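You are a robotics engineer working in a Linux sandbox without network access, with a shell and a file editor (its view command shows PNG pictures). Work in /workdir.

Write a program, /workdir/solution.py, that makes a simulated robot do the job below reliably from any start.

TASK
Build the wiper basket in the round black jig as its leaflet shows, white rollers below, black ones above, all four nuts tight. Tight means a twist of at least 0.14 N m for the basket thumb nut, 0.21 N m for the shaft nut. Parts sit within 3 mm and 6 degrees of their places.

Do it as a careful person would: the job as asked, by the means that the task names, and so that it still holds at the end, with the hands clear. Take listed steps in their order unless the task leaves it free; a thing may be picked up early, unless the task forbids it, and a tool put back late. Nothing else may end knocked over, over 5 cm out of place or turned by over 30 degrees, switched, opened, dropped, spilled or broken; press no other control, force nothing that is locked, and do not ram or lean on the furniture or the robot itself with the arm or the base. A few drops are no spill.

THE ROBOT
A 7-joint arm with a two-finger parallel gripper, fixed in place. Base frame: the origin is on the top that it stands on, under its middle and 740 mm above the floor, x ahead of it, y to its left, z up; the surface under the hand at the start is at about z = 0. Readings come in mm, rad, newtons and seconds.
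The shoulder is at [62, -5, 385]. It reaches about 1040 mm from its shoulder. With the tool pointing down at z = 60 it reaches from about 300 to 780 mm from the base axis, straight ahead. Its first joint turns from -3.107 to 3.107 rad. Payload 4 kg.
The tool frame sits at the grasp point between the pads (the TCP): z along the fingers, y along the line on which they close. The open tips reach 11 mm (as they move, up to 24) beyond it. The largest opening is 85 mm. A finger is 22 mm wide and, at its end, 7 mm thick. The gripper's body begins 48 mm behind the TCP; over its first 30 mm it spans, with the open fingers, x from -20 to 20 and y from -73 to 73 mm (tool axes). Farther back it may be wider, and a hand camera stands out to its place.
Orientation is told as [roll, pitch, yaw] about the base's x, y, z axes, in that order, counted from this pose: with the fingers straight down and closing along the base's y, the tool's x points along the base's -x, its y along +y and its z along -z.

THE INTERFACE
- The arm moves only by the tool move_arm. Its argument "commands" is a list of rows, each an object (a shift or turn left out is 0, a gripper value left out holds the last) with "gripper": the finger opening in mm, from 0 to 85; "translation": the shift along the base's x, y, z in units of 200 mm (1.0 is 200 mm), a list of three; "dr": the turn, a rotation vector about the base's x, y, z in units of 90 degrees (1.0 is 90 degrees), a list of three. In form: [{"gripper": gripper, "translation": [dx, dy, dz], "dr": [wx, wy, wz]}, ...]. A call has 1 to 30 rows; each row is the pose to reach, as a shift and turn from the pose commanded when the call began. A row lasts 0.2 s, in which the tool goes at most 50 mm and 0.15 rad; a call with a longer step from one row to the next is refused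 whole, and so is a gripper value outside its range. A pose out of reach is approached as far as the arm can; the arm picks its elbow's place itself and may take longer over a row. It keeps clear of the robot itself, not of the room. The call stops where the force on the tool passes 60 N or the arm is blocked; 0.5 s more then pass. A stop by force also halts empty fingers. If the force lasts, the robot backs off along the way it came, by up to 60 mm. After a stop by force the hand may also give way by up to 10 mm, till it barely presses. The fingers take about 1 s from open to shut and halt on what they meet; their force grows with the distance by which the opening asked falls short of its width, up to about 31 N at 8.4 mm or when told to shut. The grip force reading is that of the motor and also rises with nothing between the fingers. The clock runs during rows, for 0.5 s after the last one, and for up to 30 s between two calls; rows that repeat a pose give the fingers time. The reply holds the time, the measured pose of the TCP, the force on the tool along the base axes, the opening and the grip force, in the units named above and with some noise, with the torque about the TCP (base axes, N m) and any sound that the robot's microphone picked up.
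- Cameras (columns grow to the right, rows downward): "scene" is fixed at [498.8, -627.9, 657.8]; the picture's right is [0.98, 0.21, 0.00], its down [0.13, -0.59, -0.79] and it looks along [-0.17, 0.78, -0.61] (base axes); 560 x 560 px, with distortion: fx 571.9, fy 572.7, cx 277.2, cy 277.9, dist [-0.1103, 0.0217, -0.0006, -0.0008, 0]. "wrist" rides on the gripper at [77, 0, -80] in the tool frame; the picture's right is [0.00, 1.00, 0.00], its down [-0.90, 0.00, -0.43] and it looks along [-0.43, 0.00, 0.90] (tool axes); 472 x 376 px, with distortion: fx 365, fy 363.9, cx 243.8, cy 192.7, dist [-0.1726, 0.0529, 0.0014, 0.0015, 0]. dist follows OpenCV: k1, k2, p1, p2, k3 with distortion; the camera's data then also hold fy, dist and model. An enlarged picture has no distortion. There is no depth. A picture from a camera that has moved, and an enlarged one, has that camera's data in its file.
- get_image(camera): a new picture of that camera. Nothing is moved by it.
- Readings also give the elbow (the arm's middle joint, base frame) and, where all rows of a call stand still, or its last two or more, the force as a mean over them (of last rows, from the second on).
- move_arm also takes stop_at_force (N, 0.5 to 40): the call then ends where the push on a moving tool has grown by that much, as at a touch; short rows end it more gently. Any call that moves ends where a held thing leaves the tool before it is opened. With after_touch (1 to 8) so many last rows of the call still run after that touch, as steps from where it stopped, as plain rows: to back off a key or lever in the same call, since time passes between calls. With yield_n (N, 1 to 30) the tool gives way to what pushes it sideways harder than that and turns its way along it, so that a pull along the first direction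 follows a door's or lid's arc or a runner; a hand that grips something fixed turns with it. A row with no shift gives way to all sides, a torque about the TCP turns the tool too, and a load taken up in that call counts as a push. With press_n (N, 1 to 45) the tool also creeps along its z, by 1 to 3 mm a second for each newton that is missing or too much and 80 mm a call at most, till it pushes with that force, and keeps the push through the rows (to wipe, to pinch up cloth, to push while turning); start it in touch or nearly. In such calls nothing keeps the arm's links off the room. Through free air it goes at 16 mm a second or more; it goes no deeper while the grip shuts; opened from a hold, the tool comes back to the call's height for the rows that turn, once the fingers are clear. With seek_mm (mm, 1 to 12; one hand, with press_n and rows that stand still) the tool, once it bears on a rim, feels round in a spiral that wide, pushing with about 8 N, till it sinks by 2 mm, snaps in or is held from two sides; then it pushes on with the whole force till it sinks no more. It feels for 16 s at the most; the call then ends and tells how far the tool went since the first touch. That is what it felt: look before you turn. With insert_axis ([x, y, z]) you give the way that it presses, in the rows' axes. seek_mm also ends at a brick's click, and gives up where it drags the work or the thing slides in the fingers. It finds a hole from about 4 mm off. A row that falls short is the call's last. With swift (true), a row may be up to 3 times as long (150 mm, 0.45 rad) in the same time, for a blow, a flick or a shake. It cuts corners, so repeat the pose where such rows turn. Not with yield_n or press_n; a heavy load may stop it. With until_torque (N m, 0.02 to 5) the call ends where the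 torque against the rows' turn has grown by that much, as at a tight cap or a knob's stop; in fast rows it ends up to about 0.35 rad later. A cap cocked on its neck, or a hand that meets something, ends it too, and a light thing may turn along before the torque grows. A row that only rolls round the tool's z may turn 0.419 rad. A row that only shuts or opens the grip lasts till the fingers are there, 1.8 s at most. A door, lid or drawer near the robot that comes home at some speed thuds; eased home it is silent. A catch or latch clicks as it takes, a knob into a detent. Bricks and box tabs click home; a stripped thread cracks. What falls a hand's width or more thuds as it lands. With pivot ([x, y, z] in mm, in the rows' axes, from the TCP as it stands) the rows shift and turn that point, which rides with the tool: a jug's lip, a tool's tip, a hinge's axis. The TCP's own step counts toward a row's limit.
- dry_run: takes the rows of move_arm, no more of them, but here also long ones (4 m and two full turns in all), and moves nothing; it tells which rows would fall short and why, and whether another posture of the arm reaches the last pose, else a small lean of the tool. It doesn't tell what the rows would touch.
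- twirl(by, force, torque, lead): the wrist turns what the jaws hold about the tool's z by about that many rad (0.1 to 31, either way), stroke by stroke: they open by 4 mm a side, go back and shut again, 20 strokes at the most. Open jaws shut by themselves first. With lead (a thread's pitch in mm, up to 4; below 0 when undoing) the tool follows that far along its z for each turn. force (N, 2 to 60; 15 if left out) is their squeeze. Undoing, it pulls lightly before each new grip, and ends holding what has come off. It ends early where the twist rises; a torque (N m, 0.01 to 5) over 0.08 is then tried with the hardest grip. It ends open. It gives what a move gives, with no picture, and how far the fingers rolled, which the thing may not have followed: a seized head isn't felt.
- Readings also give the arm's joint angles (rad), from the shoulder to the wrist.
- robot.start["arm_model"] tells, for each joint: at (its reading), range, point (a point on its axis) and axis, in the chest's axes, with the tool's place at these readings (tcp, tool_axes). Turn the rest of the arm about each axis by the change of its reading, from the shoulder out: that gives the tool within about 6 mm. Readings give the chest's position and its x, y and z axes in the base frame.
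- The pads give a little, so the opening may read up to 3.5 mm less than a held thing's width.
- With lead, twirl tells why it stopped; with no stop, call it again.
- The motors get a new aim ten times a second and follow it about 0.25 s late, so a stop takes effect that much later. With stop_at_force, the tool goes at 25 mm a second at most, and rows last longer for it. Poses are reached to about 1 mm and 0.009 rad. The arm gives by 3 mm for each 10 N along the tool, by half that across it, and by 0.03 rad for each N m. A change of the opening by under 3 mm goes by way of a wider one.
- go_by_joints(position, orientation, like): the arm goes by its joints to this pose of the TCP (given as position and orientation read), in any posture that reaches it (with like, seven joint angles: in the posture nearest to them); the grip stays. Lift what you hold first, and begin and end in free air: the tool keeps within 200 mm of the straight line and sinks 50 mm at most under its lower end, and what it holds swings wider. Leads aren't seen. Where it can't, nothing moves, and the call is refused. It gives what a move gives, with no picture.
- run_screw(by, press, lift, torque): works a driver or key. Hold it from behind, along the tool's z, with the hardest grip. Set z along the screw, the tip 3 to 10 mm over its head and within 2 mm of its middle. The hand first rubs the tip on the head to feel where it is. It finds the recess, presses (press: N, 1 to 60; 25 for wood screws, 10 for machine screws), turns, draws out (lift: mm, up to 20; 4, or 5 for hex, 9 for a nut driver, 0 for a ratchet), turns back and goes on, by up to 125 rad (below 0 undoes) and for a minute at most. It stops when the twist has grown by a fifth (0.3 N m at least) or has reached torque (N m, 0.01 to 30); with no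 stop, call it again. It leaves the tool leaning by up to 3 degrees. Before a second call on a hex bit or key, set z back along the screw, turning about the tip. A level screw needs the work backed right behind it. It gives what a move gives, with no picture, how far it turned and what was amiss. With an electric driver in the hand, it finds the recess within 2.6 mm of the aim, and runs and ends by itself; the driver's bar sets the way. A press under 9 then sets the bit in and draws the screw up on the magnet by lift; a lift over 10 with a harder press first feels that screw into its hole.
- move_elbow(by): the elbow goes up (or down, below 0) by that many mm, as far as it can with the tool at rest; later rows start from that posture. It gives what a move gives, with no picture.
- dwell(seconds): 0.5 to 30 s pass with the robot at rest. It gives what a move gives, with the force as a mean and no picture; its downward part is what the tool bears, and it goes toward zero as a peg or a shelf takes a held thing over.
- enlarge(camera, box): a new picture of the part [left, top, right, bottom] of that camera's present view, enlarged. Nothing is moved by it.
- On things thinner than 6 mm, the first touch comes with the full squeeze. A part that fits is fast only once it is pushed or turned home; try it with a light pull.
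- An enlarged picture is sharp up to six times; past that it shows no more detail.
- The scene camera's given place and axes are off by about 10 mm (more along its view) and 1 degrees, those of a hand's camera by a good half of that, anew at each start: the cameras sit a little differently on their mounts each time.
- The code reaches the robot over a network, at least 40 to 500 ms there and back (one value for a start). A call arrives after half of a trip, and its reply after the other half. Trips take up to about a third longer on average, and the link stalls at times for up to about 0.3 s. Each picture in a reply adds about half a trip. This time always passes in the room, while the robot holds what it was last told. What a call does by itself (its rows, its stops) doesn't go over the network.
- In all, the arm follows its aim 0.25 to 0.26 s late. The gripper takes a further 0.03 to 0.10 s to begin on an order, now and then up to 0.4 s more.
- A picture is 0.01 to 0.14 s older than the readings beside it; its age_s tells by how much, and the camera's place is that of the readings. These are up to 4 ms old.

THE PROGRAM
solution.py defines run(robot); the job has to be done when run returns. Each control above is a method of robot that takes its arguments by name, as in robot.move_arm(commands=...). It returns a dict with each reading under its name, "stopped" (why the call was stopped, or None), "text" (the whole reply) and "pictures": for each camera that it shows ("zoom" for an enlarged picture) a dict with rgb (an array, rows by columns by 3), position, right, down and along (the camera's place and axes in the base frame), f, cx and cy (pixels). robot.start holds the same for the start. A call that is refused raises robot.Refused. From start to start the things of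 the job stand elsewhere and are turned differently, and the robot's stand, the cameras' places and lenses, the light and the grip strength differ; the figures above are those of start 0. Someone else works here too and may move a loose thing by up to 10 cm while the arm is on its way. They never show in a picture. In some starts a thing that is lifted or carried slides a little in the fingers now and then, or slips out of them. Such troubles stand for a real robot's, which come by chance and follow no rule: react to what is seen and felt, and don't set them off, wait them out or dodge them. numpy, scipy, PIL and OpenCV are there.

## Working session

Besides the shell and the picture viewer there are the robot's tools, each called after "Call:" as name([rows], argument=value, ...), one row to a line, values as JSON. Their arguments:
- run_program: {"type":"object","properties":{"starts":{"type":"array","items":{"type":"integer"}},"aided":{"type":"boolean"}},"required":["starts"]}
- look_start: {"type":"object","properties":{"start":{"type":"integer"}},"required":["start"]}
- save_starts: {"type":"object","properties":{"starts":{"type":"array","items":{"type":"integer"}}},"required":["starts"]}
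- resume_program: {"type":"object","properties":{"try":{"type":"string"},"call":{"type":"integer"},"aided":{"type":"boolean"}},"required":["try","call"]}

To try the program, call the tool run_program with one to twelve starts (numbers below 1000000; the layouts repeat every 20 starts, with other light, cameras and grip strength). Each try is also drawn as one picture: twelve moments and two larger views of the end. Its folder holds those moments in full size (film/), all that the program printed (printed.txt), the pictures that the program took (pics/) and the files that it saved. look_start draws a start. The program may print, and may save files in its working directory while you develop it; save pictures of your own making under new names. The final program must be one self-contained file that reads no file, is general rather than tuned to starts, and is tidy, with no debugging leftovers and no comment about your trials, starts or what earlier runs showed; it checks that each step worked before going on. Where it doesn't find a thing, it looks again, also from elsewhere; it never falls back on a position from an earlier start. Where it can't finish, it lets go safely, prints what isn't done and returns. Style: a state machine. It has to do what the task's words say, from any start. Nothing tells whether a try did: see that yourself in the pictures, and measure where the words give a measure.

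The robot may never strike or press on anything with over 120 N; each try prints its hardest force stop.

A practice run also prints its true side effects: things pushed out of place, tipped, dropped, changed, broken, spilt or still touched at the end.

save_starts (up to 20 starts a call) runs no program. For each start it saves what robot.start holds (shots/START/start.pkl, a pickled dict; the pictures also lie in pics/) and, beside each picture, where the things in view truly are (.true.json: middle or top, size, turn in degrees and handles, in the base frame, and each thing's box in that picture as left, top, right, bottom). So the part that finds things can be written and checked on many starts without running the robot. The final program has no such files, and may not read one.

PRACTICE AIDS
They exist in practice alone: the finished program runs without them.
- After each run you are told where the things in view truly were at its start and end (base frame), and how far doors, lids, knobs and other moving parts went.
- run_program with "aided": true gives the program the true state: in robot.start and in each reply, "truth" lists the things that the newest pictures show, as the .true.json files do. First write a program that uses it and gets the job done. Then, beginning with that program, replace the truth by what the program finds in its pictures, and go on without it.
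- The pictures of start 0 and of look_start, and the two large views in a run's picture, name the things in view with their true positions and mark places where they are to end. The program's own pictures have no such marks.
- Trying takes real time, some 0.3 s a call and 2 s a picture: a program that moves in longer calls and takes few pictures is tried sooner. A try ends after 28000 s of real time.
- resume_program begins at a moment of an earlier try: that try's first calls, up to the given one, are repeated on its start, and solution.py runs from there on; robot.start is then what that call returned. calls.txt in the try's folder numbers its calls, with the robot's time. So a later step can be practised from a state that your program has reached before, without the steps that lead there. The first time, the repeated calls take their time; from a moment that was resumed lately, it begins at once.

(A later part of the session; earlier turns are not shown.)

View /workdir/pics/a.png

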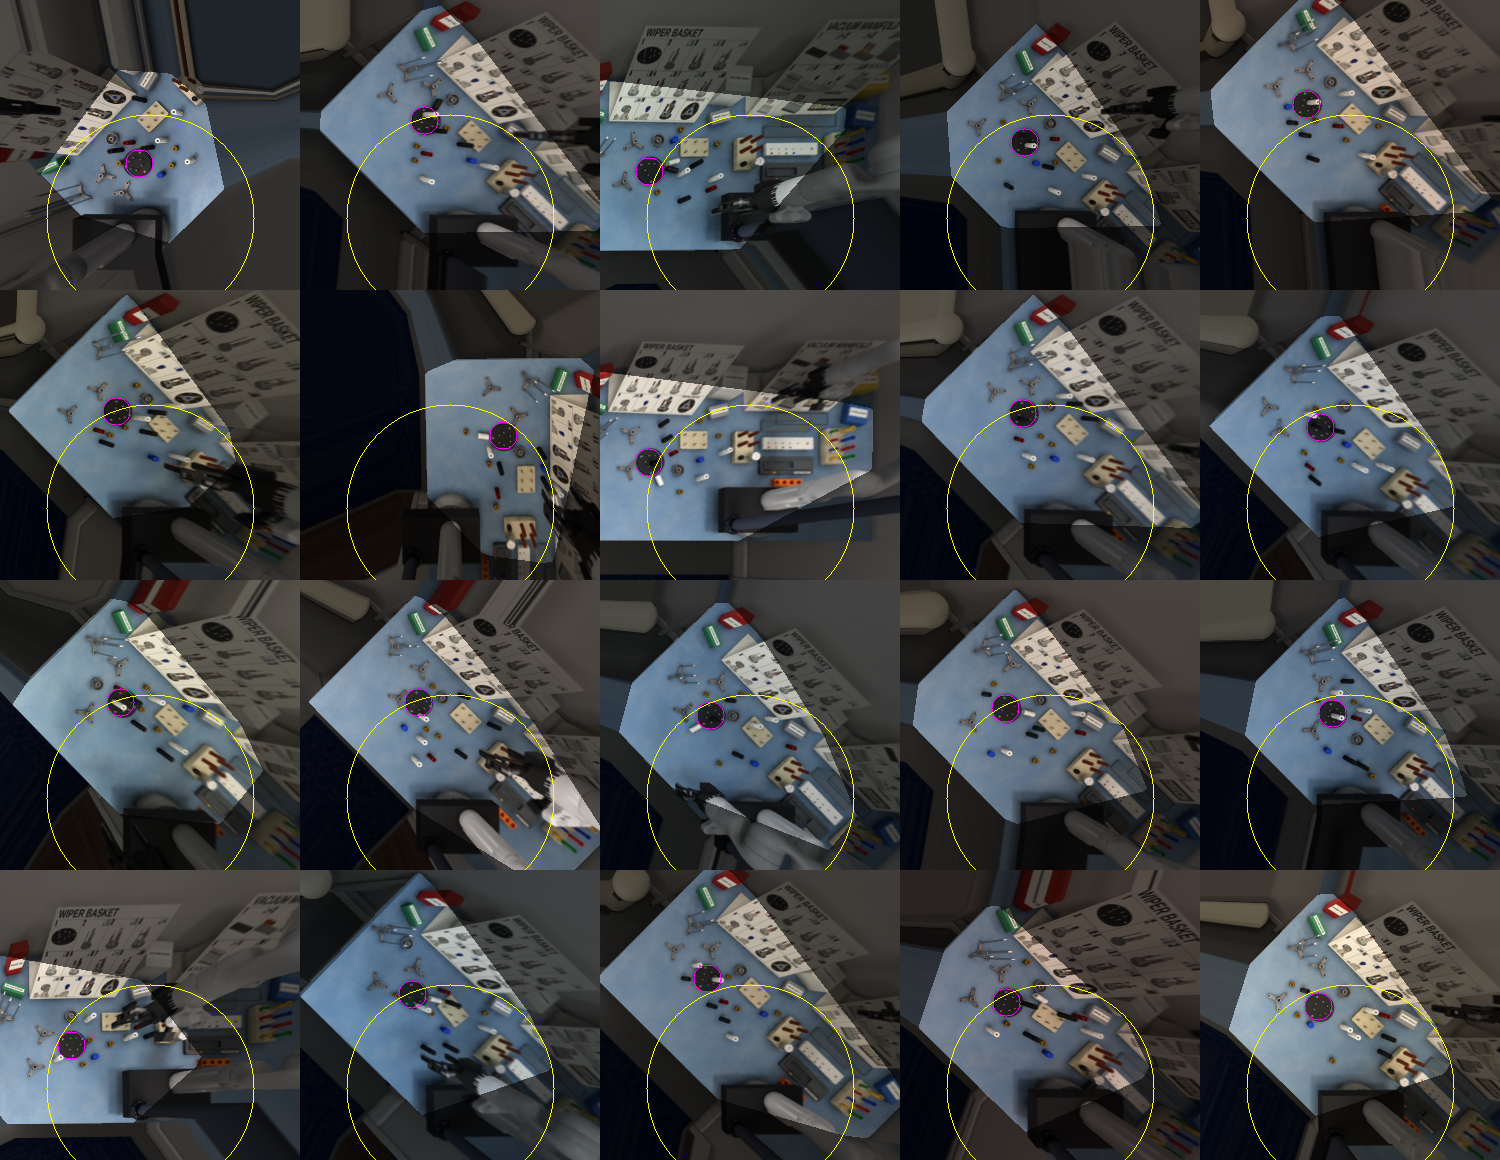

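```bash
cd /workdir && ls -la . src dev runs && cat src/p1_core.py
```

```text
.:
total 48
drwxr-xr-x  8 agent agent 4096 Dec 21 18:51 .
drwxr-xr-x 22 root  root  4096 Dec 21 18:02 ..
drwxr-xr-x  2 agent agent 4096 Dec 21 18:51 dev
-rw-r--r--  1 agent agent  528 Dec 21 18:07 mont.py
drwxr-xr-x  2 agent agent 4096 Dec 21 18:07 pics
drwxr-xr-x  9 agent agent 4096 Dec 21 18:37 runs
drwxr-xr-x 22 agent agent 4096 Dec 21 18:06 shots
-rw-r--r--  1 agent agent 8525 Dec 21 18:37 solution.py
drwxr-xr-x  2 agent agent 4096 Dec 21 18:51 src
drwxr-xr-x  3 agent agent 4096 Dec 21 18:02 start0

dev:
total 48
drwxr-xr-x 2 agent agent 4096 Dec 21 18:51 .
drwxr-xr-x 8 agent agent 4096 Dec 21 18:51 ..
-rw-r--r-- 1 agent agent 3125 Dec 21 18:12 base.py
-rw-r--r-- 1 agent agent 1650 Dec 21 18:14 cal1.py
-rw-r--r-- 1 agent agent 1256 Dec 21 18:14 cam.py
-rw-r--r-- 1 agent agent 3723 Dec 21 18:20 exp1.py
-rw-r--r-- 1 agent agent 4144 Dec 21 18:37 exp2.py
-rw-r--r-- 1 agent agent 1090 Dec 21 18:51 lib.py
-rw-r--r-- 1 agent agent 2759 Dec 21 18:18 meas.py
-rw-r--r-- 1 agent agent 2772 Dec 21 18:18 meas2.py
-rw-r--r-- 1 agent agent 1313 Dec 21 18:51 t1.py

runs:
total 36
drwxr-xr-x 9 agent agent 4096 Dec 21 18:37 .
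drwxr-xr-x 8 agent agent 4096 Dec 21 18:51 ..
drwxr-xr-x 4 agent agent 4096 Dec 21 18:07 002_start19
drwxr-xr-x 4 agent agent 4096 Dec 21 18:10 003_start19
drwxr-xr-x 4 agent agent 4096 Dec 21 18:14 004_start19
drwxr-xr-x 4 agent agent 4096 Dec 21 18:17 005_start19
drwxr-xr-x 4 agent agent 4096 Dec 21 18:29 006_start19
drwxr-xr-x 4 agent agent 4096 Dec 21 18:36 007_start19
drwxr-xr-x 4 agent agent 4096 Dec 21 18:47 008_start19

src:
total 44
drwxr-xr-x 2 agent agent  4096 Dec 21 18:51 .
drwxr-xr-x 8 agent agent  4096 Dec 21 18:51 ..
-rw-r--r-- 1 agent agent 19319 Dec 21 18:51 p1_core.py
-rw-r--r-- 1 agent agent  5210 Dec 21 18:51 p2_find.py
-rw-r--r-- 1 agent agent  6219 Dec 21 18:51 p3_arm.py
"""Builds the wiper basket in its jig, step by step as the leaflet shows.

Lengths are in mm and angles in rad, in the robot's base frame unless a comment says otherwise.
"""
from dataclasses import dataclass, field
from enum import Enum, auto

import cv2
import numpy as np
from scipy import ndimage
from scipy.optimize import least_squares
from scipy.spatial.transform import Rotation

UP = np.array([0.0, 0.0, 1.0])
THIRD = 2 * np.pi / 3


# ---------------------------------------------------------------- geometry

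def wrap(angle, period=2 * np.pi):
    return (angle + period / 2) % period - period / 2


def heading(angle):
    """Level unit vector(s) that point along the angle."""
    return np.stack([np.cos(angle), np.sin(angle), np.zeros_like(angle)], -1)


def bearing(vector):
    return float(np.arctan2(vector[1], vector[0]))


def turn(rotation_vector):
    return cv2.Rodrigues(np.asarray(rotation_vector, float))[0]


def turn_vector(matrix):
    return Rotation.from_matrix(matrix).as_rotvec()


def at_height(point, z):
    return np.array([point[0], point[1], z], float)


def level_distance(a, b):
    return float(np.hypot(a[0] - b[0], a[1] - b[1]))


@dataclass
class Pose:
    position: np.ndarray
    axes: np.ndarray = field(default_factory=lambda: np.eye(3))

    def __matmul__(self, other):
        return Pose(self.position + self.axes @ other.position, self.axes @ other.axes)

    def inverse(self):
        return Pose(-self.position @ self.axes, self.axes.T)

    def apply(self, points):
        return np.asarray(points, float) @ self.axes.T + self.position

    def local(self, points):
        return (np.asarray(points, float) - self.position) @ self.axes

    def shifted(self, shift):
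        return Pose(self.position + shift, self.axes)

    def raised_to(self, z):
        return Pose(at_height(self.position, z), self.axes)

    def nudged(self, change):
        """Shifted by change[:3] and turned about its own origin by change[3:6]."""
        return Pose(self.position + change[:3], turn(change[3:6]) @ self.axes)

    @property
    def yaw(self):
        return bearing(self.axes[:, 0])

    @property
    def lean(self):
        """Angle of its z axis from straight up."""
        return float(np.arccos(np.clip(self.axes[2, 2], -1, 1)))


def standing(position, yaw=0.0):
    return Pose(np.array(position, float), turn(UP * yaw))


# ---------------------------------------------------------------- the kit

ROD_CIRCLE = 48.0
ARM_HALF_WIDTH = 9.0
PLATE = 5.0
ROD_TOP = 128.0
SHAFT_TOP = 155.0
JIG_TOP = 8.0
JIG_RADIUS = 68.0
RODS = [tuple(ROD_CIRCLE * heading(k * THIRD)[:2]) for k in range(3)]


@dataclass(eq=False)
class Shape:
    """A part in its own frame: the origin is the middle of its foot, z runs up its axis."""
    name: str
    colour: str
    cylinders: list                              # x, y, bottom, top, radius
    rings: list = field(default_factory=list)    # x, y, z, radius, +1 on a top face or -1 on a bottom face
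    star: bool = False                           # has the three-armed plate, one arm along x
    reversible: bool = False                     # the same either way up

    @property
    def height(self):
        return max(c[3] for c in self.cylinders)

    @property
    def radius(self):
        return ROD_CIRCLE + ARM_HALF_WIDTH if self.star else max(c[4] for c in self.cylinders)


def tube(name, colour, length, radius, mouth):
    return Shape(name, colour, [(0, 0, 0, length, radius)],
                 [(0, 0, length, mouth, 1), (0, 0, 0, mouth, -1)], reversible=True)


WHITE_ROLLER = tube("white roller", "white", 50, 12, 5.7)
BLACK_ROLLER = tube("black roller", "black", 50, 12, 5.7)
SPACER = tube("spacer tube", "red", 39, 11, 7.0)
THUMB_NUT = Shape("thumb nut", "brass", [(0, 0, 5, 15.6, 12), (0, 0, 0, 5, 7.5)],
                  [(0, 0, 16, 4.4, 1), (0, 0, 0, 4.4, -1)])
SHAFT_NUT = Shape("shaft nut", "blue", [(0, 0, 12, 25.3, 14), (0, 0, 0, 12, 10)], [(0, 0, 0, 5.5, -1)])
DISH = Shape("spreader dish", "steel", [(0, 0, 2, 12.3, 28.9)],
             [(0, 0, 12.3, 25.8, 1), (0, 0, 14, 10.7, 1), (0, 0, 14, 6.6, 1), (0, 0, 0, 6.6, -1)])
SPIDER = Shape("spider", "steel", [(0, 0, PLATE, 17, 12.3)],
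               [(0, 0, 17, 6.7, 1)] + [(x, y, PLATE, 4.7, 1) for x, y in RODS], star=True)
CAGE = Shape("rod cage", "steel",
             [(0, 0, PLATE, 56.5, 9), (0, 0, 56.5, 143, 6), (0, 0, 143, SHAFT_TOP - 0.8, 4.8)]
             + [(x, y, PLATE, ROD_TOP - 0.8, 3.9) for x, y in RODS], star=True)
JIG_SCREWS = [tuple(55.2 * heading((k + 0.5) * THIRD)[:2]) for k in range(3)]
JIG_PINS = [tuple(31.9 * heading(k * THIRD + side * 0.442)[:2]) for k in range(3) for side in (-1, 1)]
JIG = Shape("jig", "black", [(0, 0, 0, JIG_TOP, JIG_RADIUS)],
            [(x, y, 9.3, 5.4, 1) for x, y in JIG_SCREWS] + [(x, y, 18, 2.0, 1) for x, y in JIG_PINS])
KIT = {CAGE: 1, SPIDER: 2, DISH: 1, WHITE_ROLLER: 3, BLACK_ROLLER: 3, SPACER: 1, THUMB_NUT: 3, SHAFT_NUT: 1}


@dataclass(eq=False)
class Thing:
    shape: Shape
    pose: Pose
    score: float = 1.0

    @property
    def middle(self):
        return self.pose.apply(UP * self.shape.height / 2)


def star_outline():
    """Points round the three-armed plate, and the outward normals there."""
    along = np.arange(18.0, ROD_CIRCLE, 2.5)
    tip = heading(np.linspace(-np.pi / 2, np.pi / 2, 12))
    points = [ROD_CIRCLE * heading(0.0) + ARM_HALF_WIDTH * tip]
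    normals = [tip]
    for side in (-1.0, 1.0):
        points.append(along[:, None] * heading(0.0) + [0, side * ARM_HALF_WIDTH, 0])
        normals.append(np.tile([0, side, 0], (len(along), 1)))
    points, normals = np.vstack(points), np.vstack(normals)
    thirds = [turn(UP * k * THIRD).T for k in range(3)]
    return np.vstack([points @ t for t in thirds]), np.vstack([normals @ t for t in thirds])


STAR_POINTS, STAR_NORMALS = star_outline()


def behind_cylinders(shape, points, eye, swell):
    """Which points the shape's cylinders, grown by swell, hide from the eye (all in the shape's frame)."""
    hidden = np.zeros(len(points), bool)
    ray = eye - points
    rise = np.where(np.abs(ray[:, 2]) < 1e-6, 1e-6, ray[:, 2])
    run = np.maximum((ray[:, :2] ** 2).sum(1), 1e-9)
    for x, y, bottom, top, radius in shape.cylinders:
        ends = np.sort([(bottom - swell - points[:, 2]) / rise, (top + swell - points[:, 2]) / rise], axis=0)
        first, last = np.maximum(ends[0], 0), np.minimum(ends[1], 1)
        offset = points[:, :2] - [x, y]
        nearest = np.clip(-(offset * ray[:, :2]).sum(1) / run, first, last)
        gap = np.linalg.norm(offset + nearest[:, None] * ray[:, :2], axis=1)
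        hidden |= (first < last) & (gap < radius + swell)
    return hidden


def outline(shape, eye):
    """Points on the shape's edges that the eye sees, and the edges' directions (all in the shape's frame)."""
    points, tangents = [], []

    def ring(x, y, z, radius, face_seen, wall_seen):
        out = heading(np.linspace(0, 2 * np.pi, int(np.clip(4 * radius, 14, 110)), endpoint=False))
        rim = np.array([x, y, z]) + radius * out
        seen = np.full(len(rim), face_seen) | (wall_seen & (((eye - rim) * out).sum(1) > 0))
        points.append(rim[seen])
        tangents.append(np.cross(UP, out)[seen])

    for x, y, bottom, top, radius in shape.cylinders:
        ring(x, y, top, radius, eye[2] > top, True)
        ring(x, y, bottom, radius, eye[2] < bottom, True)
        distance = level_distance(eye, (x, y))
        if distance > 1.3 * radius:
            heights = np.linspace(bottom + 1, top - 1, int(np.clip((top - bottom) / 2.5, 2, 20)))
            for side in (-1, 1):
                out = heading(bearing(eye - [x, y, 0]) + side * np.arccos(radius / distance))
                points.append(np.array([x, y, 0]) + radius * out + heights[:, None] * UP)
                tangents.append(np.tile(UP, (len(heights), 1)))
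    points, tangents = [np.vstack(points)], [np.vstack(tangents)]
    for x, y, z, radius, face in shape.rings:
        ring(x, y, z, radius, face * (eye[2] - z) > 0, False)
    if shape.star:
        points.append(STAR_POINTS + UP * (PLATE if eye[2] > 0 else 0))
        tangents.append(np.cross(UP, STAR_NORMALS))
    points, tangents = np.vstack(points), np.vstack(tangents)
    seen = ~behind_cylinders(shape, points, eye, -0.5)
    return points[seen], tangents[seen]


def surface_points(shape, spacing=4.0):
    """Points spread over the shape's outside, in its own frame."""
    points = []
    for x, y, bottom, top, radius in shape.cylinders:
        heights = np.linspace(bottom, top, int((top - bottom) / spacing) + 2)
        circles = [(radius, z) for z in heights]
        circles += [(r, z) for r in np.arange(radius - spacing, 0, -spacing) for z in (bottom, top)]
        for r, z in circles:
            angles = np.linspace(0, 2 * np.pi, int(2 * np.pi * r / spacing) + 4, endpoint=False)
            points.append(np.array([x, y, z]) + r * heading(angles))
    if shape.star:
        points += [STAR_POINTS, STAR_POINTS + UP * PLATE, STAR_POINTS - 6 * STAR_NORMALS + UP * PLATE]
    return np.vstack(points)


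SURFACE = {shape: surface_points(shape) for shape in [*KIT, JIG]}


# ---------------------------------------------------------------- the hand

TOOL_DOWN = np.diag([-1.0, 1.0, -1.0])
FULLY_OPEN = 85.0
FINGER_HALF_WIDTH = 11.0
PALM = 48.0
CAMERA_ON_TOOL = Pose(np.array([77.0, 0.0, -80.5]), turn([0, -0.4445, 0]) @ turn(UP * np.pi / 2))


def finger_reach(opening):
    """How far beyond the TCP the fingertips lie."""
    return 24.0 - 13.0 * (max(opening - 10.0, 0.0) / 75.0) ** 2


def hand_boxes(opening):
    """The hand as boxes (low corner, high corner) in the tool frame; the first four are the fingers."""
    half, tip = opening / 2, finger_reach(opening)
    paired = [((-11, half, tip - 38), (11, half + 7.5, tip)),
              ((-11, half + 5, tip - 48), (11, half + 15, tip - 10)),
              ((-19, half + 3, tip - 62), (19, half + 27, tip - 38)),
              ((-19, 12, -PALM), (19, min(73, half + 42), tip - 56))]
    boxes = []
    for low, high in paired:
        boxes += [(low, high), ((low[0], -high[1], low[2]), (high[0], -low[1], high[2]))]
    boxes += [((-20, -73, -78), (20, 73, -PALM)),
              ((-40, -62, -100), (40, 62, -78)),
              ((-46, -46, -330), (46, 46, -100)),
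              ((40, -18, -118), (102, 18, -72)),
              ((-68, -18, -140), (-40, 18, -90)),
              ((40, -48, -185), (88, 48, -135))]
    return np.array(boxes, float)


def hand_gaps(tool, opening, points):
    """Distance of each point from the hand, below 0 inside it."""
    local = tool.local(points).astype(np.float32)
    gaps = np.full(len(local), np.inf, np.float32)
    for low, high in hand_boxes(opening).astype(np.float32):
        beyond = np.maximum(low - local, local - high)
        gap = np.linalg.norm(np.maximum(beyond, 0), axis=1) + np.minimum(beyond.max(1), 0)
        gaps = np.minimum(gaps, gap)
    return gaps


# ---------------------------------------------------------------- pictures

def sample(image, pixels):
    """The image at fractional pixel positions."""
    flat = np.asarray(pixels, np.float32).reshape(-1, 2)
    padded = np.resize(flat, (-(-len(flat) // 512), 512, 2))
    values = cv2.remap(image, padded, None, cv2.INTER_LINEAR, borderMode=cv2.BORDER_REPLICATE)
    return values.reshape(-1, *image.shape[2:])[:len(flat)].reshape(*np.shape(pixels)[:-1], *image.shape[2:])


class View:
    """A picture, the camera that took it, and which of its pixels the fingers leave free."""

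    def __init__(self, picture):
        self.image = cv2.GaussianBlur(np.asarray(picture["rgb"], np.float32), (0, 0), 0.7)
        axes = Rotation.from_matrix(np.array([picture["right"], picture["down"], picture["along"]]).T)
        self.camera = Pose(np.array(picture["position"], float), axes.as_matrix())
        self.focal = np.array([picture["f"], picture.get("fy", picture["f"])], float)
        self.centre = np.array([picture["cx"], picture["cy"]], float)
        self.distortion = np.array(picture.get("dist", np.zeros(5)), float)
        self.free = np.zeros(self.image.shape[:2], np.uint8)
        self.free[3:-3, 3:-3] = 1
        self.tool = None

    @property
    def eye(self):
        return self.camera.position

    def project(self, points):
        local = self.camera.local(points)
        flat = local[..., :2] / np.maximum(local[..., 2:], 1.0)
        flat = flat / np.maximum(np.linalg.norm(flat, axis=-1, keepdims=True) / 1.5, 1.0)
        x, y = flat[..., 0], flat[..., 1]
        k1, k2, p1, p2, k3 = self.distortion
        r2 = x * x + y * y
        gain = 1 + r2 * (k1 + r2 * (k2 + r2 * k3))
        return np.stack([x * gain + 2 * p1 * x * y + p2 * (r2 + 2 * x * x),
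                         y * gain + p1 * (r2 + 2 * y * y) + 2 * p2 * x * y], -1) * self.focal + self.centre

    def scale(self, point):
        """Pixels per mm at the point."""
        return self.focal[0] / max(self.camera.local(point)[2], 20.0)

    def shows(self, pixels):
        height, width = self.free.shape
        column = np.clip(np.rint(pixels[..., 0]), 0, width - 1).astype(int)
        row = np.clip(np.rint(pixels[..., 1]), 0, height - 1).astype(int)
        return self.free[row, column] > 0

    def paint(self, mask, points, value):
        """Fills the picture of the points' convex hull."""
        cv2.fillConvexPoly(mask, cv2.convexHull(np.rint(self.project(points)).astype(np.int32)), value)

    def mask_hand(self, opening, margin):
        corners = np.array(np.meshgrid([0, 1], [0, 1], [0, 1])).reshape(3, -1).T
        for low, high in hand_boxes(opening)[:8]:
            points = low - margin + corners * (high - low + 2 * margin)
            edges = [a + (b - a) * k for a in points for b in points for k in (0.0, 0.25, 0.5)]
            self.paint(self.free, self.tool.apply(edges), 0)

    def silhouette(self, thing, swell=0.0):
        mask = np.zeros_like(self.free)
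        out = heading(np.linspace(0, 2 * np.pi, 20, endpoint=False))
        for x, y, bottom, top, radius in thing.shape.cylinders:
            rims = [np.array([x, y, z]) + (radius + swell) * out for z in (bottom - swell, top + swell)]
            self.paint(mask, thing.pose.apply(np.vstack(rims)), 1)
        if thing.shape.star:
            for rod in RODS:
                rims = [np.array([*end, z]) + (radius + swell) * out
                        for end, radius in ((rod, ARM_HALF_WIDTH), ((0, 0), ARM_HALF_WIDTH + max(0.0, swell)))
                        for z in (0, PLATE)]
                self.paint(mask, thing.pose.apply(np.vstack(rims)), 1)
        return mask > 0


# ---------------------------------------------------------------- fitting shapes to edges

@dataclass
class Edges:
    """Outline points of a shape and where the picture has an edge across each of them."""
    view: View
    points: np.ndarray      # in the shape's frame
    normals: np.ndarray     # in the picture
    found: np.ndarray       # in the picture
    weight: np.ndarray
    scale: float

    def misses(self, pose):
        """How far each point lies from its edge, in pixels."""
        return ((self.view.project(pose.apply(self.points)) - self.found) * self.normals).sum(1)


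def find_edges(view, shape, pose, span, others=()):
    """Looks for edges within span (mm) of the shape's outline; None if too little of it is in view."""
    points, tangents = outline(shape, pose.local(view.eye))
    world = pose.apply(points)
    pixels = view.project(world)
    seen = view.shows(pixels)
    for other in others:
        seen &= ~behind_cylinders(other.shape, other.pose.local(world), other.pose.local(view.eye), 0.3)
    if seen.sum() < max(12, 0.15 * len(points)):
        return None
    points, pixels = points[seen], pixels[seen]
    along = view.project(pose.apply(points + 0.2 * tangents[seen])) - pixels
    along /= np.maximum(np.linalg.norm(along, axis=1, keepdims=True), 1e-9)
    normals = along[:, ::-1] * [1, -1]
    scale = view.scale(world[seen].mean(0))
    reach = max(span * scale, 2.0)
    steps = 0.5 * np.arange(-int(2 * reach) - 3, int(2 * reach) + 4)
    line = pixels[:, None] + steps[:, None] * normals[:, None]
    before, here, after = (sample(view.image, line + k * along[:, None]) for k in (-1, 0, 1))
    profile = (before + here + after) / 3
    across = np.linalg.norm(profile[:, 2:] - profile[:, :-2], axis=2)
    lengthwise = np.linalg.norm(after - before, axis=2)[:, 1:-1] / 2
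    contrast = (across - lengthwise) / (profile[:, 1:-1].mean(2) + 30)
    left, top, right = across[:, :-2], across[:, 1:-1], across[:, 2:]
    strength = np.where((top >= left) & (top > right), np.maximum(contrast[:, 1:-1], 0), 0)
    best = np.argmax(np.sqrt(strength) * np.exp(-(steps[2:-2] / reach) ** 2), axis=1)
    rows = np.arange(len(points))
    left, top, right, strength = (a[rows, best] for a in (left, top, right, strength))
    offset = steps[2:-2][best] + 0.25 * (right - left) / np.maximum(2 * top - left - right, 1e-6) * (strength > 0)
    weight = strength ** 2 / (strength ** 2 + 0.035 ** 2)
    return Edges(view, points, normals, pixels + offset[:, None] * normals, weight, scale)


def fit_edges(shape, views, place, spread, spans, others=()):
    """Finds the parameters for which place(parameters, view) lays the shape on the pictures' edges.

    spread tells how far from 0 each parameter is expected to lie. Returns them, and the share of
    the outline that the edges bear out.
    """
    spread = np.asarray(spread, float)
    values = np.zeros(len(spread))
    support = 0.0
    for span in spans:
        found = [find_edges(view, shape, place(values * spread, view), span, others) for view in views]
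        found = [edges for edges in found if edges is not None]
        if not found:
            return values * spread, 0.0

        def misses(at):
            return np.concatenate([edges.misses(place(at * spread, edges.view)) for edges in found])

        weight = np.concatenate([edges.weight for edges in found])
        scale = np.concatenate([np.full(len(edges.weight), edges.scale) for edges in found])
        tolerance = np.maximum(0.3 * span * scale, 0.6)
        noise = np.hypot(1.0, 0.5 * scale)
        start, miss = values, misses(values)
        slopes = np.array([(misses(start + 0.01 * unit) - miss) / 0.01 for unit in np.eye(len(spread))]).T
        for _ in range(6):
            trust = weight / (1 + ((miss + slopes @ (values - start)) / tolerance) ** 2) ** 2 / noise ** 2
            values = np.linalg.solve(slopes.T @ (slopes * trust[:, None]) + np.eye(len(spread)),
                                     slopes.T @ (trust * (slopes @ start - miss)))
        support = float(np.mean(weight * (np.abs(misses(values)) < np.maximum(0.6 * scale, 0.9))))
    return values * spread, support


def fit_pose(shape, pose, views, spread, spans=(2.5, 1.5, 1.0), others=()):
    """Fits a pose; spread holds its three shifts and three turns, 0 for those that stay fixed."""
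    spread = np.asarray(spread, float)
    loose = np.eye(6)[spread > 0]
    change, support = fit_edges(shape, views, lambda values, view: pose.nudged(values @ loose),
                                spread[spread > 0], spans, others)
    return Thing(shape, pose.nudged(change @ loose), support)
```

```bash
cd /workdir && cat src/p2_find.py src/p3_arm.py dev/lib.py dev/t1.py
```

```text
# ---------------------------------------------------------------- finding things

class Grid:
    """A level raster: cell [i, j] lies at corner + (i, j) * step."""

    def __init__(self, middle, half_size, step):
        self.step = step
        self.count = 2 * int(half_size / step) + 1
        self.corner = np.asarray(middle[:2], float) - step * (self.count // 2)

    def points(self, z):
        i, j = np.indices((self.count, self.count))
        return np.dstack([self.corner[0] + i * self.step, self.corner[1] + j * self.step, np.full(i.shape, z)])

    def point(self, cell, z=0.0):
        return at_height(self.corner + self.step * np.asarray(cell), z)

    def cells(self, points):
        cells = np.rint((np.asarray(points)[..., :2] - self.corner) / self.step).astype(int)
        cells = np.clip(cells, 0, self.count - 1)
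        return cells[..., 0], cells[..., 1]

    def disc_mean(self, values, outer, inner=0.0):
        """The mean of the values over a disc or ring round each cell."""
        reach = int(outer / self.step)
        radius = np.hypot(*np.indices((2 * reach + 1,) * 2) - reach) * self.step
        kernel = ((radius >= inner) & (radius <= outer)).astype(np.float32)
        return cv2.filter2D(values.astype(np.float32), -1, kernel / kernel.sum(), borderType=cv2.BORDER_CONSTANT)


def blueness(image):
    return np.log((image[..., 2] + 8) / (image[..., 0] + 8))


def spot_jig(view, near, reach):
    """The middle of the dark disc that lies on the blue bench, or None."""
    grid = Grid(near, reach + JIG_RADIUS + 20, 2.0 if reach < 100 else 4.0)
    pixels = view.project(grid.points(JIG_TOP))
    image, seen = sample(view.image, pixels), view.shows(pixels)
    light = image.mean(2)
    bench = seen & (blueness(image) > np.percentile(blueness(image)[seen], 90) - 0.25)
    surround = grid.disc_mean(light * bench, 130) / np.maximum(grid.disc_mean(bench, 130), 1e-3)
    dark = seen & ~bench & (light < 0.7 * surround)
    hidden = 0.5 * ~seen
    score = (grid.disc_mean(dark + hidden, JIG_RADIUS - 2, 40)
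             + grid.disc_mean(bench + hidden, JIG_RADIUS + 16, JIG_RADIUS + 2))
    cell = np.unravel_index(np.argmax(score), score.shape)
    return grid.point(cell) if score[cell] > 1.25 else None


def fit_jig(view, middle):
    """The jig's pose in one view; the height is left loose to take up an error of the camera's place."""
    def brightness(pose):
        spots = [(*screw, 9.3) for screw in JIG_SCREWS] + [(*pin, 16) for pin in JIG_PINS]
        return np.log(sample(blurred, view.project(pose.apply(spots))) + 10).sum()

    blurred = cv2.GaussianBlur(view.image.mean(2), (0, 0), 2 * view.scale(middle))
    rim = Shape("rim", "black", JIG.cylinders)
    middle = fit_pose(rim, standing(middle), [view], (5, 5, 10, 0, 0, 0), (8, 5, 3)).pose.position
    pose = max((standing(middle, yaw) for yaw in np.arange(0, THIRD, 0.02)), key=brightness)
    return fit_pose(JIG, pose, [view], (3, 3, 5, 0, 0, 0.05), (3, 2, 1.2, 1.0))


def calibrate(views, sightings):
    """The camera's true place relative to its given one, and the jig, from several sightings of the jig."""
    def mount_of(values):
        return Pose(np.zeros(3)).nudged(values)

    def jig_as_seen(values, view):
        jig = standing(at_height(values[6:8], 0), values[8])
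        return view.camera @ (view.camera @ mount_of(values)).inverse() @ jig

    def misses(values):
        apart = [view.camera.local(jig_as_seen(values, view).position) - view.camera.local(seen.pose.position)
                 for view, seen in zip(views, sightings)]
        return np.r_[(np.array(apart) * [3, 3, 0.5]).ravel(), (values - start) / spread]

    spread = np.array([6, 6, 8, 0.01, 0.01, 0.01, 15, 15, 0.02])
    yaw = np.angle(sum(seen.score * np.exp(3j * seen.pose.yaw) for seen in sightings)) / 3
    start = np.r_[np.zeros(6), np.mean([seen.pose.position[:2] for seen in sightings], axis=0), yaw]
    rough = least_squares(misses, start, x_scale=spread, loss="soft_l1").x
    change, support = fit_edges(JIG, views, lambda values, view: jig_as_seen(rough + values, view),
                                spread, (2, 1.5, 1.0, 1.0))
    values = rough + change
    return mount_of(values), Thing(JIG, standing(at_height(values[6:8], 0), values[8]), support)


def bench_depth(view, grid, jig):
    """How far inside the bench's outline each cell lies, going by where the view shows the bench's colour."""
    points = grid.points(0)
    pixels = view.project(points)
    blue, seen = blueness(sample(view.image, pixels)), view.shows(pixels)
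    light = sample(view.image, pixels).mean(2)
    distance = np.linalg.norm(points - jig, axis=2)
    around = seen & (distance > JIG_RADIUS + 10) & (distance < 200)
    bench = seen & (np.abs(blue - np.median(blue[around])) < 0.15) & (light > 0.45 * np.median(light[around]))
    labels, _ = ndimage.label(ndimage.binary_opening(bench, iterations=2))
    main = labels == np.bincount(labels[around & (labels > 0)], minlength=2).argmax()
    inside = np.zeros(main.shape, np.uint8)
    cv2.fillConvexPoly(inside, cv2.convexHull(np.argwhere(main)[:, ::-1].astype(np.int32)), 1)
    return ndimage.distance_transform_edt(inside) * grid.step


# ---------------------------------------------------------------- moving the arm

class Setback(Exception):
    """A step did not work, but may on another try."""


class Arm:
    """Moves the tool to poses in the base frame, and keeps the newest readings."""
    WRIST_LENGTH = 309.5
    STRETCH = (262.0, 722.0)        # usable distances of the wrist's centre from the shoulder
    MOST_TWIST = 2.3                # from the attitude that has the camera on the side away from the base

    def __init__(self, robot):
        self.robot = robot
        self.reading = robot.start
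        self.aim = self.pose
        model = robot.start["arm_model"]
        self.shoulder = np.array(robot.start["chest position"]) + at_height(model["point"][0], model["point"][1][2])

    @property
    def pose(self):
        axes = Rotation.from_euler("xyz", self.reading["orientation"]).as_matrix() @ TOOL_DOWN
        return Pose(np.array(self.reading["position"], float), axes)

    @property
    def opening(self):
        return self.reading["grip_width"]

    def azimuth(self, point):
        return bearing(point - self.shoulder)

    def tool_pose(self, position, twist=0.0, tilt=0.0):
        """Fingers down, twisted about the vertical, then tilted away from the base."""
        azimuth = self.azimuth(position)
        axes = turn(tilt * heading(azimuth - np.pi / 2)) @ turn(UP * (azimuth + np.pi + twist)) @ TOOL_DOWN
        return Pose(np.array(position, float), axes)

    def coordinates(self, pose):
        """Azimuth, radius, height, twist, and the tilt as a rotation vector that turns with the azimuth."""
        azimuth = self.azimuth(pose.position)
        axis = np.cross(-UP, pose.axes[:, 2])
        tilt = axis / max(np.linalg.norm(axis), 1e-9) * np.arccos(np.clip(-pose.axes[2, 2], -1, 1))
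        twist = wrap(bearing((turn(-tilt) @ pose.axes)[:, 0]) - azimuth)
        return np.array([azimuth, level_distance(pose.position, self.shoulder), pose.position[2], twist,
                         *(turn(-UP * azimuth) @ tilt)[:2]])

    def pose_at(self, coordinates):
        azimuth, radius, z, twist, *tilt = coordinates
        axes = turn(UP * azimuth) @ turn([*tilt, 0]) @ turn(UP * (np.pi + twist)) @ TOOL_DOWN
        return Pose(at_height(self.shoulder + radius * heading(azimuth), z), axes)

    def within_reach(self, pose):
        stretch = np.linalg.norm(pose.position - self.WRIST_LENGTH * pose.axes[:, 2] - self.shoulder)
        return self.STRETCH[0] < stretch < self.STRETCH[1] and abs(self.coordinates(pose)[3]) < self.MOST_TWIST

    def route(self, waypoints, stride=40.0):
        """Poses from the present aim through the waypoints, swinging round the base, one for each row."""
        poses, last = [], self.aim
        here = self.coordinates(last)
        last_joint = self.reading["joint angles"][6]
        here[3] = last_joint + wrap(here[3] - last_joint)
        for waypoint in waypoints:
            there = self.coordinates(waypoint)
            change = there - here
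            length = np.linalg.norm([change[0] * max(here[1], there[1]), change[1], change[2]])
            angle = abs(change[0] + change[3]) + np.linalg.norm(change[4:]) + abs(change[0]) * np.linalg.norm(here[4:])
            count = int(max(length / stride, angle / 0.135)) + 1
            poses += [self.pose_at(here + change * k / count) for k in range(1, count + 1)]
            here = there
        return poses

    def rows(self, poses, opening=None):
        rows = [{"translation": ((pose.position - self.aim.position) / 200).tolist(),
                 "dr": (turn_vector(pose.axes @ self.aim.axes.T) / (np.pi / 2)).tolist()} for pose in poses]
        return rows if opening is None else [{**row, "gripper": float(opening)} for row in rows]

    def follow(self, poses, opening=None, **options):
        """Runs through the poses; False if the arm stopped or fell short."""
        while poses:
            turned = np.array([np.linalg.norm(turn_vector(pose.axes @ self.aim.axes.T)) for pose in poses[:30]])
            count = int(np.argmax(turned > 2.8)) if turned.max() > 2.8 else len(turned)
            self.reading = self.robot.move_arm(commands=self.rows(poses[:count], opening), **options)
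            self.aim, poses = poses[count - 1], poses[count:]
            astray = (np.linalg.norm(self.pose.position - self.aim.position) > 8
                      or np.linalg.norm(turn_vector(self.pose.axes @ self.aim.axes.T)) > 0.05)
            if self.reading["stopped"] or astray:
                self.aim = self.pose
                return False
        return True

    def move(self, *waypoints, opening=None, stride=40.0):
        if not self.follow(self.route(waypoints, stride), opening):
            raise Setback(f"the arm did not get there ({self.reading['stopped'] or 'it fell short'})")

    def lower(self, z, force, stride=4.0):
        """Goes straight down until the TCP is at z or meets the force; False in the second case."""
        drop = self.pose.position[2] - z
        count = int(abs(drop) / stride) + 1
        start = self.aim
        arrived = self.follow([start.shifted(-UP * drop * k / count) for k in range(1, count + 1)],
                              stop_at_force=force)
        if not arrived:
            self.aim = start.raised_to(self.pose.position[2])
        return arrived

    def settle(self, target, tolerance=0.45):
        """Trims the aim until the measured pose is the target."""
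        for _ in range(5):
            shift = target.position - self.pose.position
            rotation = turn_vector(target.axes @ self.pose.axes.T)
            if np.linalg.norm(shift[:2]) < tolerance and abs(shift[2]) < 1.5 and np.linalg.norm(rotation) < 0.01:
                break
            self.follow([self.aim.nudged(0.7 * np.r_[shift, rotation])])

    def grip(self, opening):
        self.follow([self.aim], opening)

    def bearing_load(self):
        """The mean upward force on the tool, at rest."""
        self.reading = self.robot.dwell(seconds=0.5)
        return self.reading["mean force"][2]

    def raise_elbow(self):
        if abs(self.reading["joint angles"][2]) > 0.3:
            self.reading = self.robot.move_elbow(by=400)


import pickle, json, glob, time, sys
for f in sorted(glob.glob('/workdir/src/p[1-4]*.py')): exec(compile(open(f).read(),f,'exec'))
np.set_printoptions(precision=3,suppress=True,linewidth=170)
def draw(view,things,im=None,s=1):
    if im is None: im=cv2.resize(view.image.clip(0,255).astype(np.uint8),None,fx=s,fy=s,interpolation=cv2.INTER_CUBIC)
    for t in things:
        p,_=outline(t.shape,t.pose.local(view.eye))
        for u in view.project(t.pose.apply(p)):
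            u=(u+.5)*s-.5
            if 0<=u[0]<im.shape[1]-1 and 0<=u[1]<im.shape[0]-1: im[int(round(u[1])),int(round(u[0]))]=(0,255,0) if s>1 else (255,0,255)
            if s>1: cv2.circle(im,(int(round(u[0])),int(round(u[1]))),1,(255,0,255),-1)
    return im
def tile(ims,cols,out='/workdir/pics/a.png'):
    h=max(i.shape[0] for i in ims); w=max(i.shape[1] for i in ims); rows=-(-len(ims)//cols)
    M=np.zeros((rows*h,cols*w,3),np.uint8)
    for k,i in enumerate(ims):
        if i.ndim==2: i=np.dstack([i]*3)
        M[k//cols*h:k//cols*h+i.shape[0],k%cols*w:k%cols*w+i.shape[1]]=i
    cv2.imwrite(out,M[...,::-1])
exec(open('dev/lib.py').read())
ims=[]
for s in range(20):
    st=pickle.load(open(f'shots/{s}/start.pkl','rb')); v=View(st['pictures']['scene']); t=time.time()
    j=spot_jig(v,np.array([300,0,0.]),650)
    g=Grid([300,0],900,5.); d=bench_depth(v,g,j)
    az=bearing(j-[60,0,0])
    print(s,j,round(time.time()-t,2),[int(d[g.cells(np.array([60,0,0])+520*heading(az+a))]) for a in (-1.2,-.9,-.45,0,.45,.9,1.2)],[int(d[g.cells(np.array([60,0,0])+400*heading(az+a))]) for a in (-1.1,-.55,0,.55,1.1)])
    im=sample(v.image,v.project(g.points(0)))*(0.4+0.6*(d>0))[...,None]; im=im.astype(np.uint8).copy(); c=g.cells(j); cv2.circle(im,(int(c[1]),int(c[0])),14,(255,0,255)); c=g.cells(np.array([60,0,0])); cv2.circle(im,(int(c[1]),int(c[0])),104,(255,255,0))
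    ims.append(im[::-1,::-1][10:300,30:330])
tile(ims,5)
L=[l for l in pickle.load(open('runs/004_start19/log.pkl','rb')) if l['tag']=='jig']
V=[View(l['pic']) for l in L]
for v in V: v.tool=v.camera@CAMERA_ON_TOOL.inverse(); v.mask_hand(85,5)
S=[fit_jig(v,spot_jig(v,np.array([480,160,0.]),60)) for v in V]
for x in S: print(x.pose.position,x.pose.yaw,x.score)
for sub in [range(15),[0,2,5,13],[1,4,13,14]]:
    m,j=calibrate([V[i] for i in sub],[S[i] for i in sub]); print(m.position,turn_vector(m.axes)*1000,j.pose.position,np.degrees(j.pose.yaw),j.score)
```

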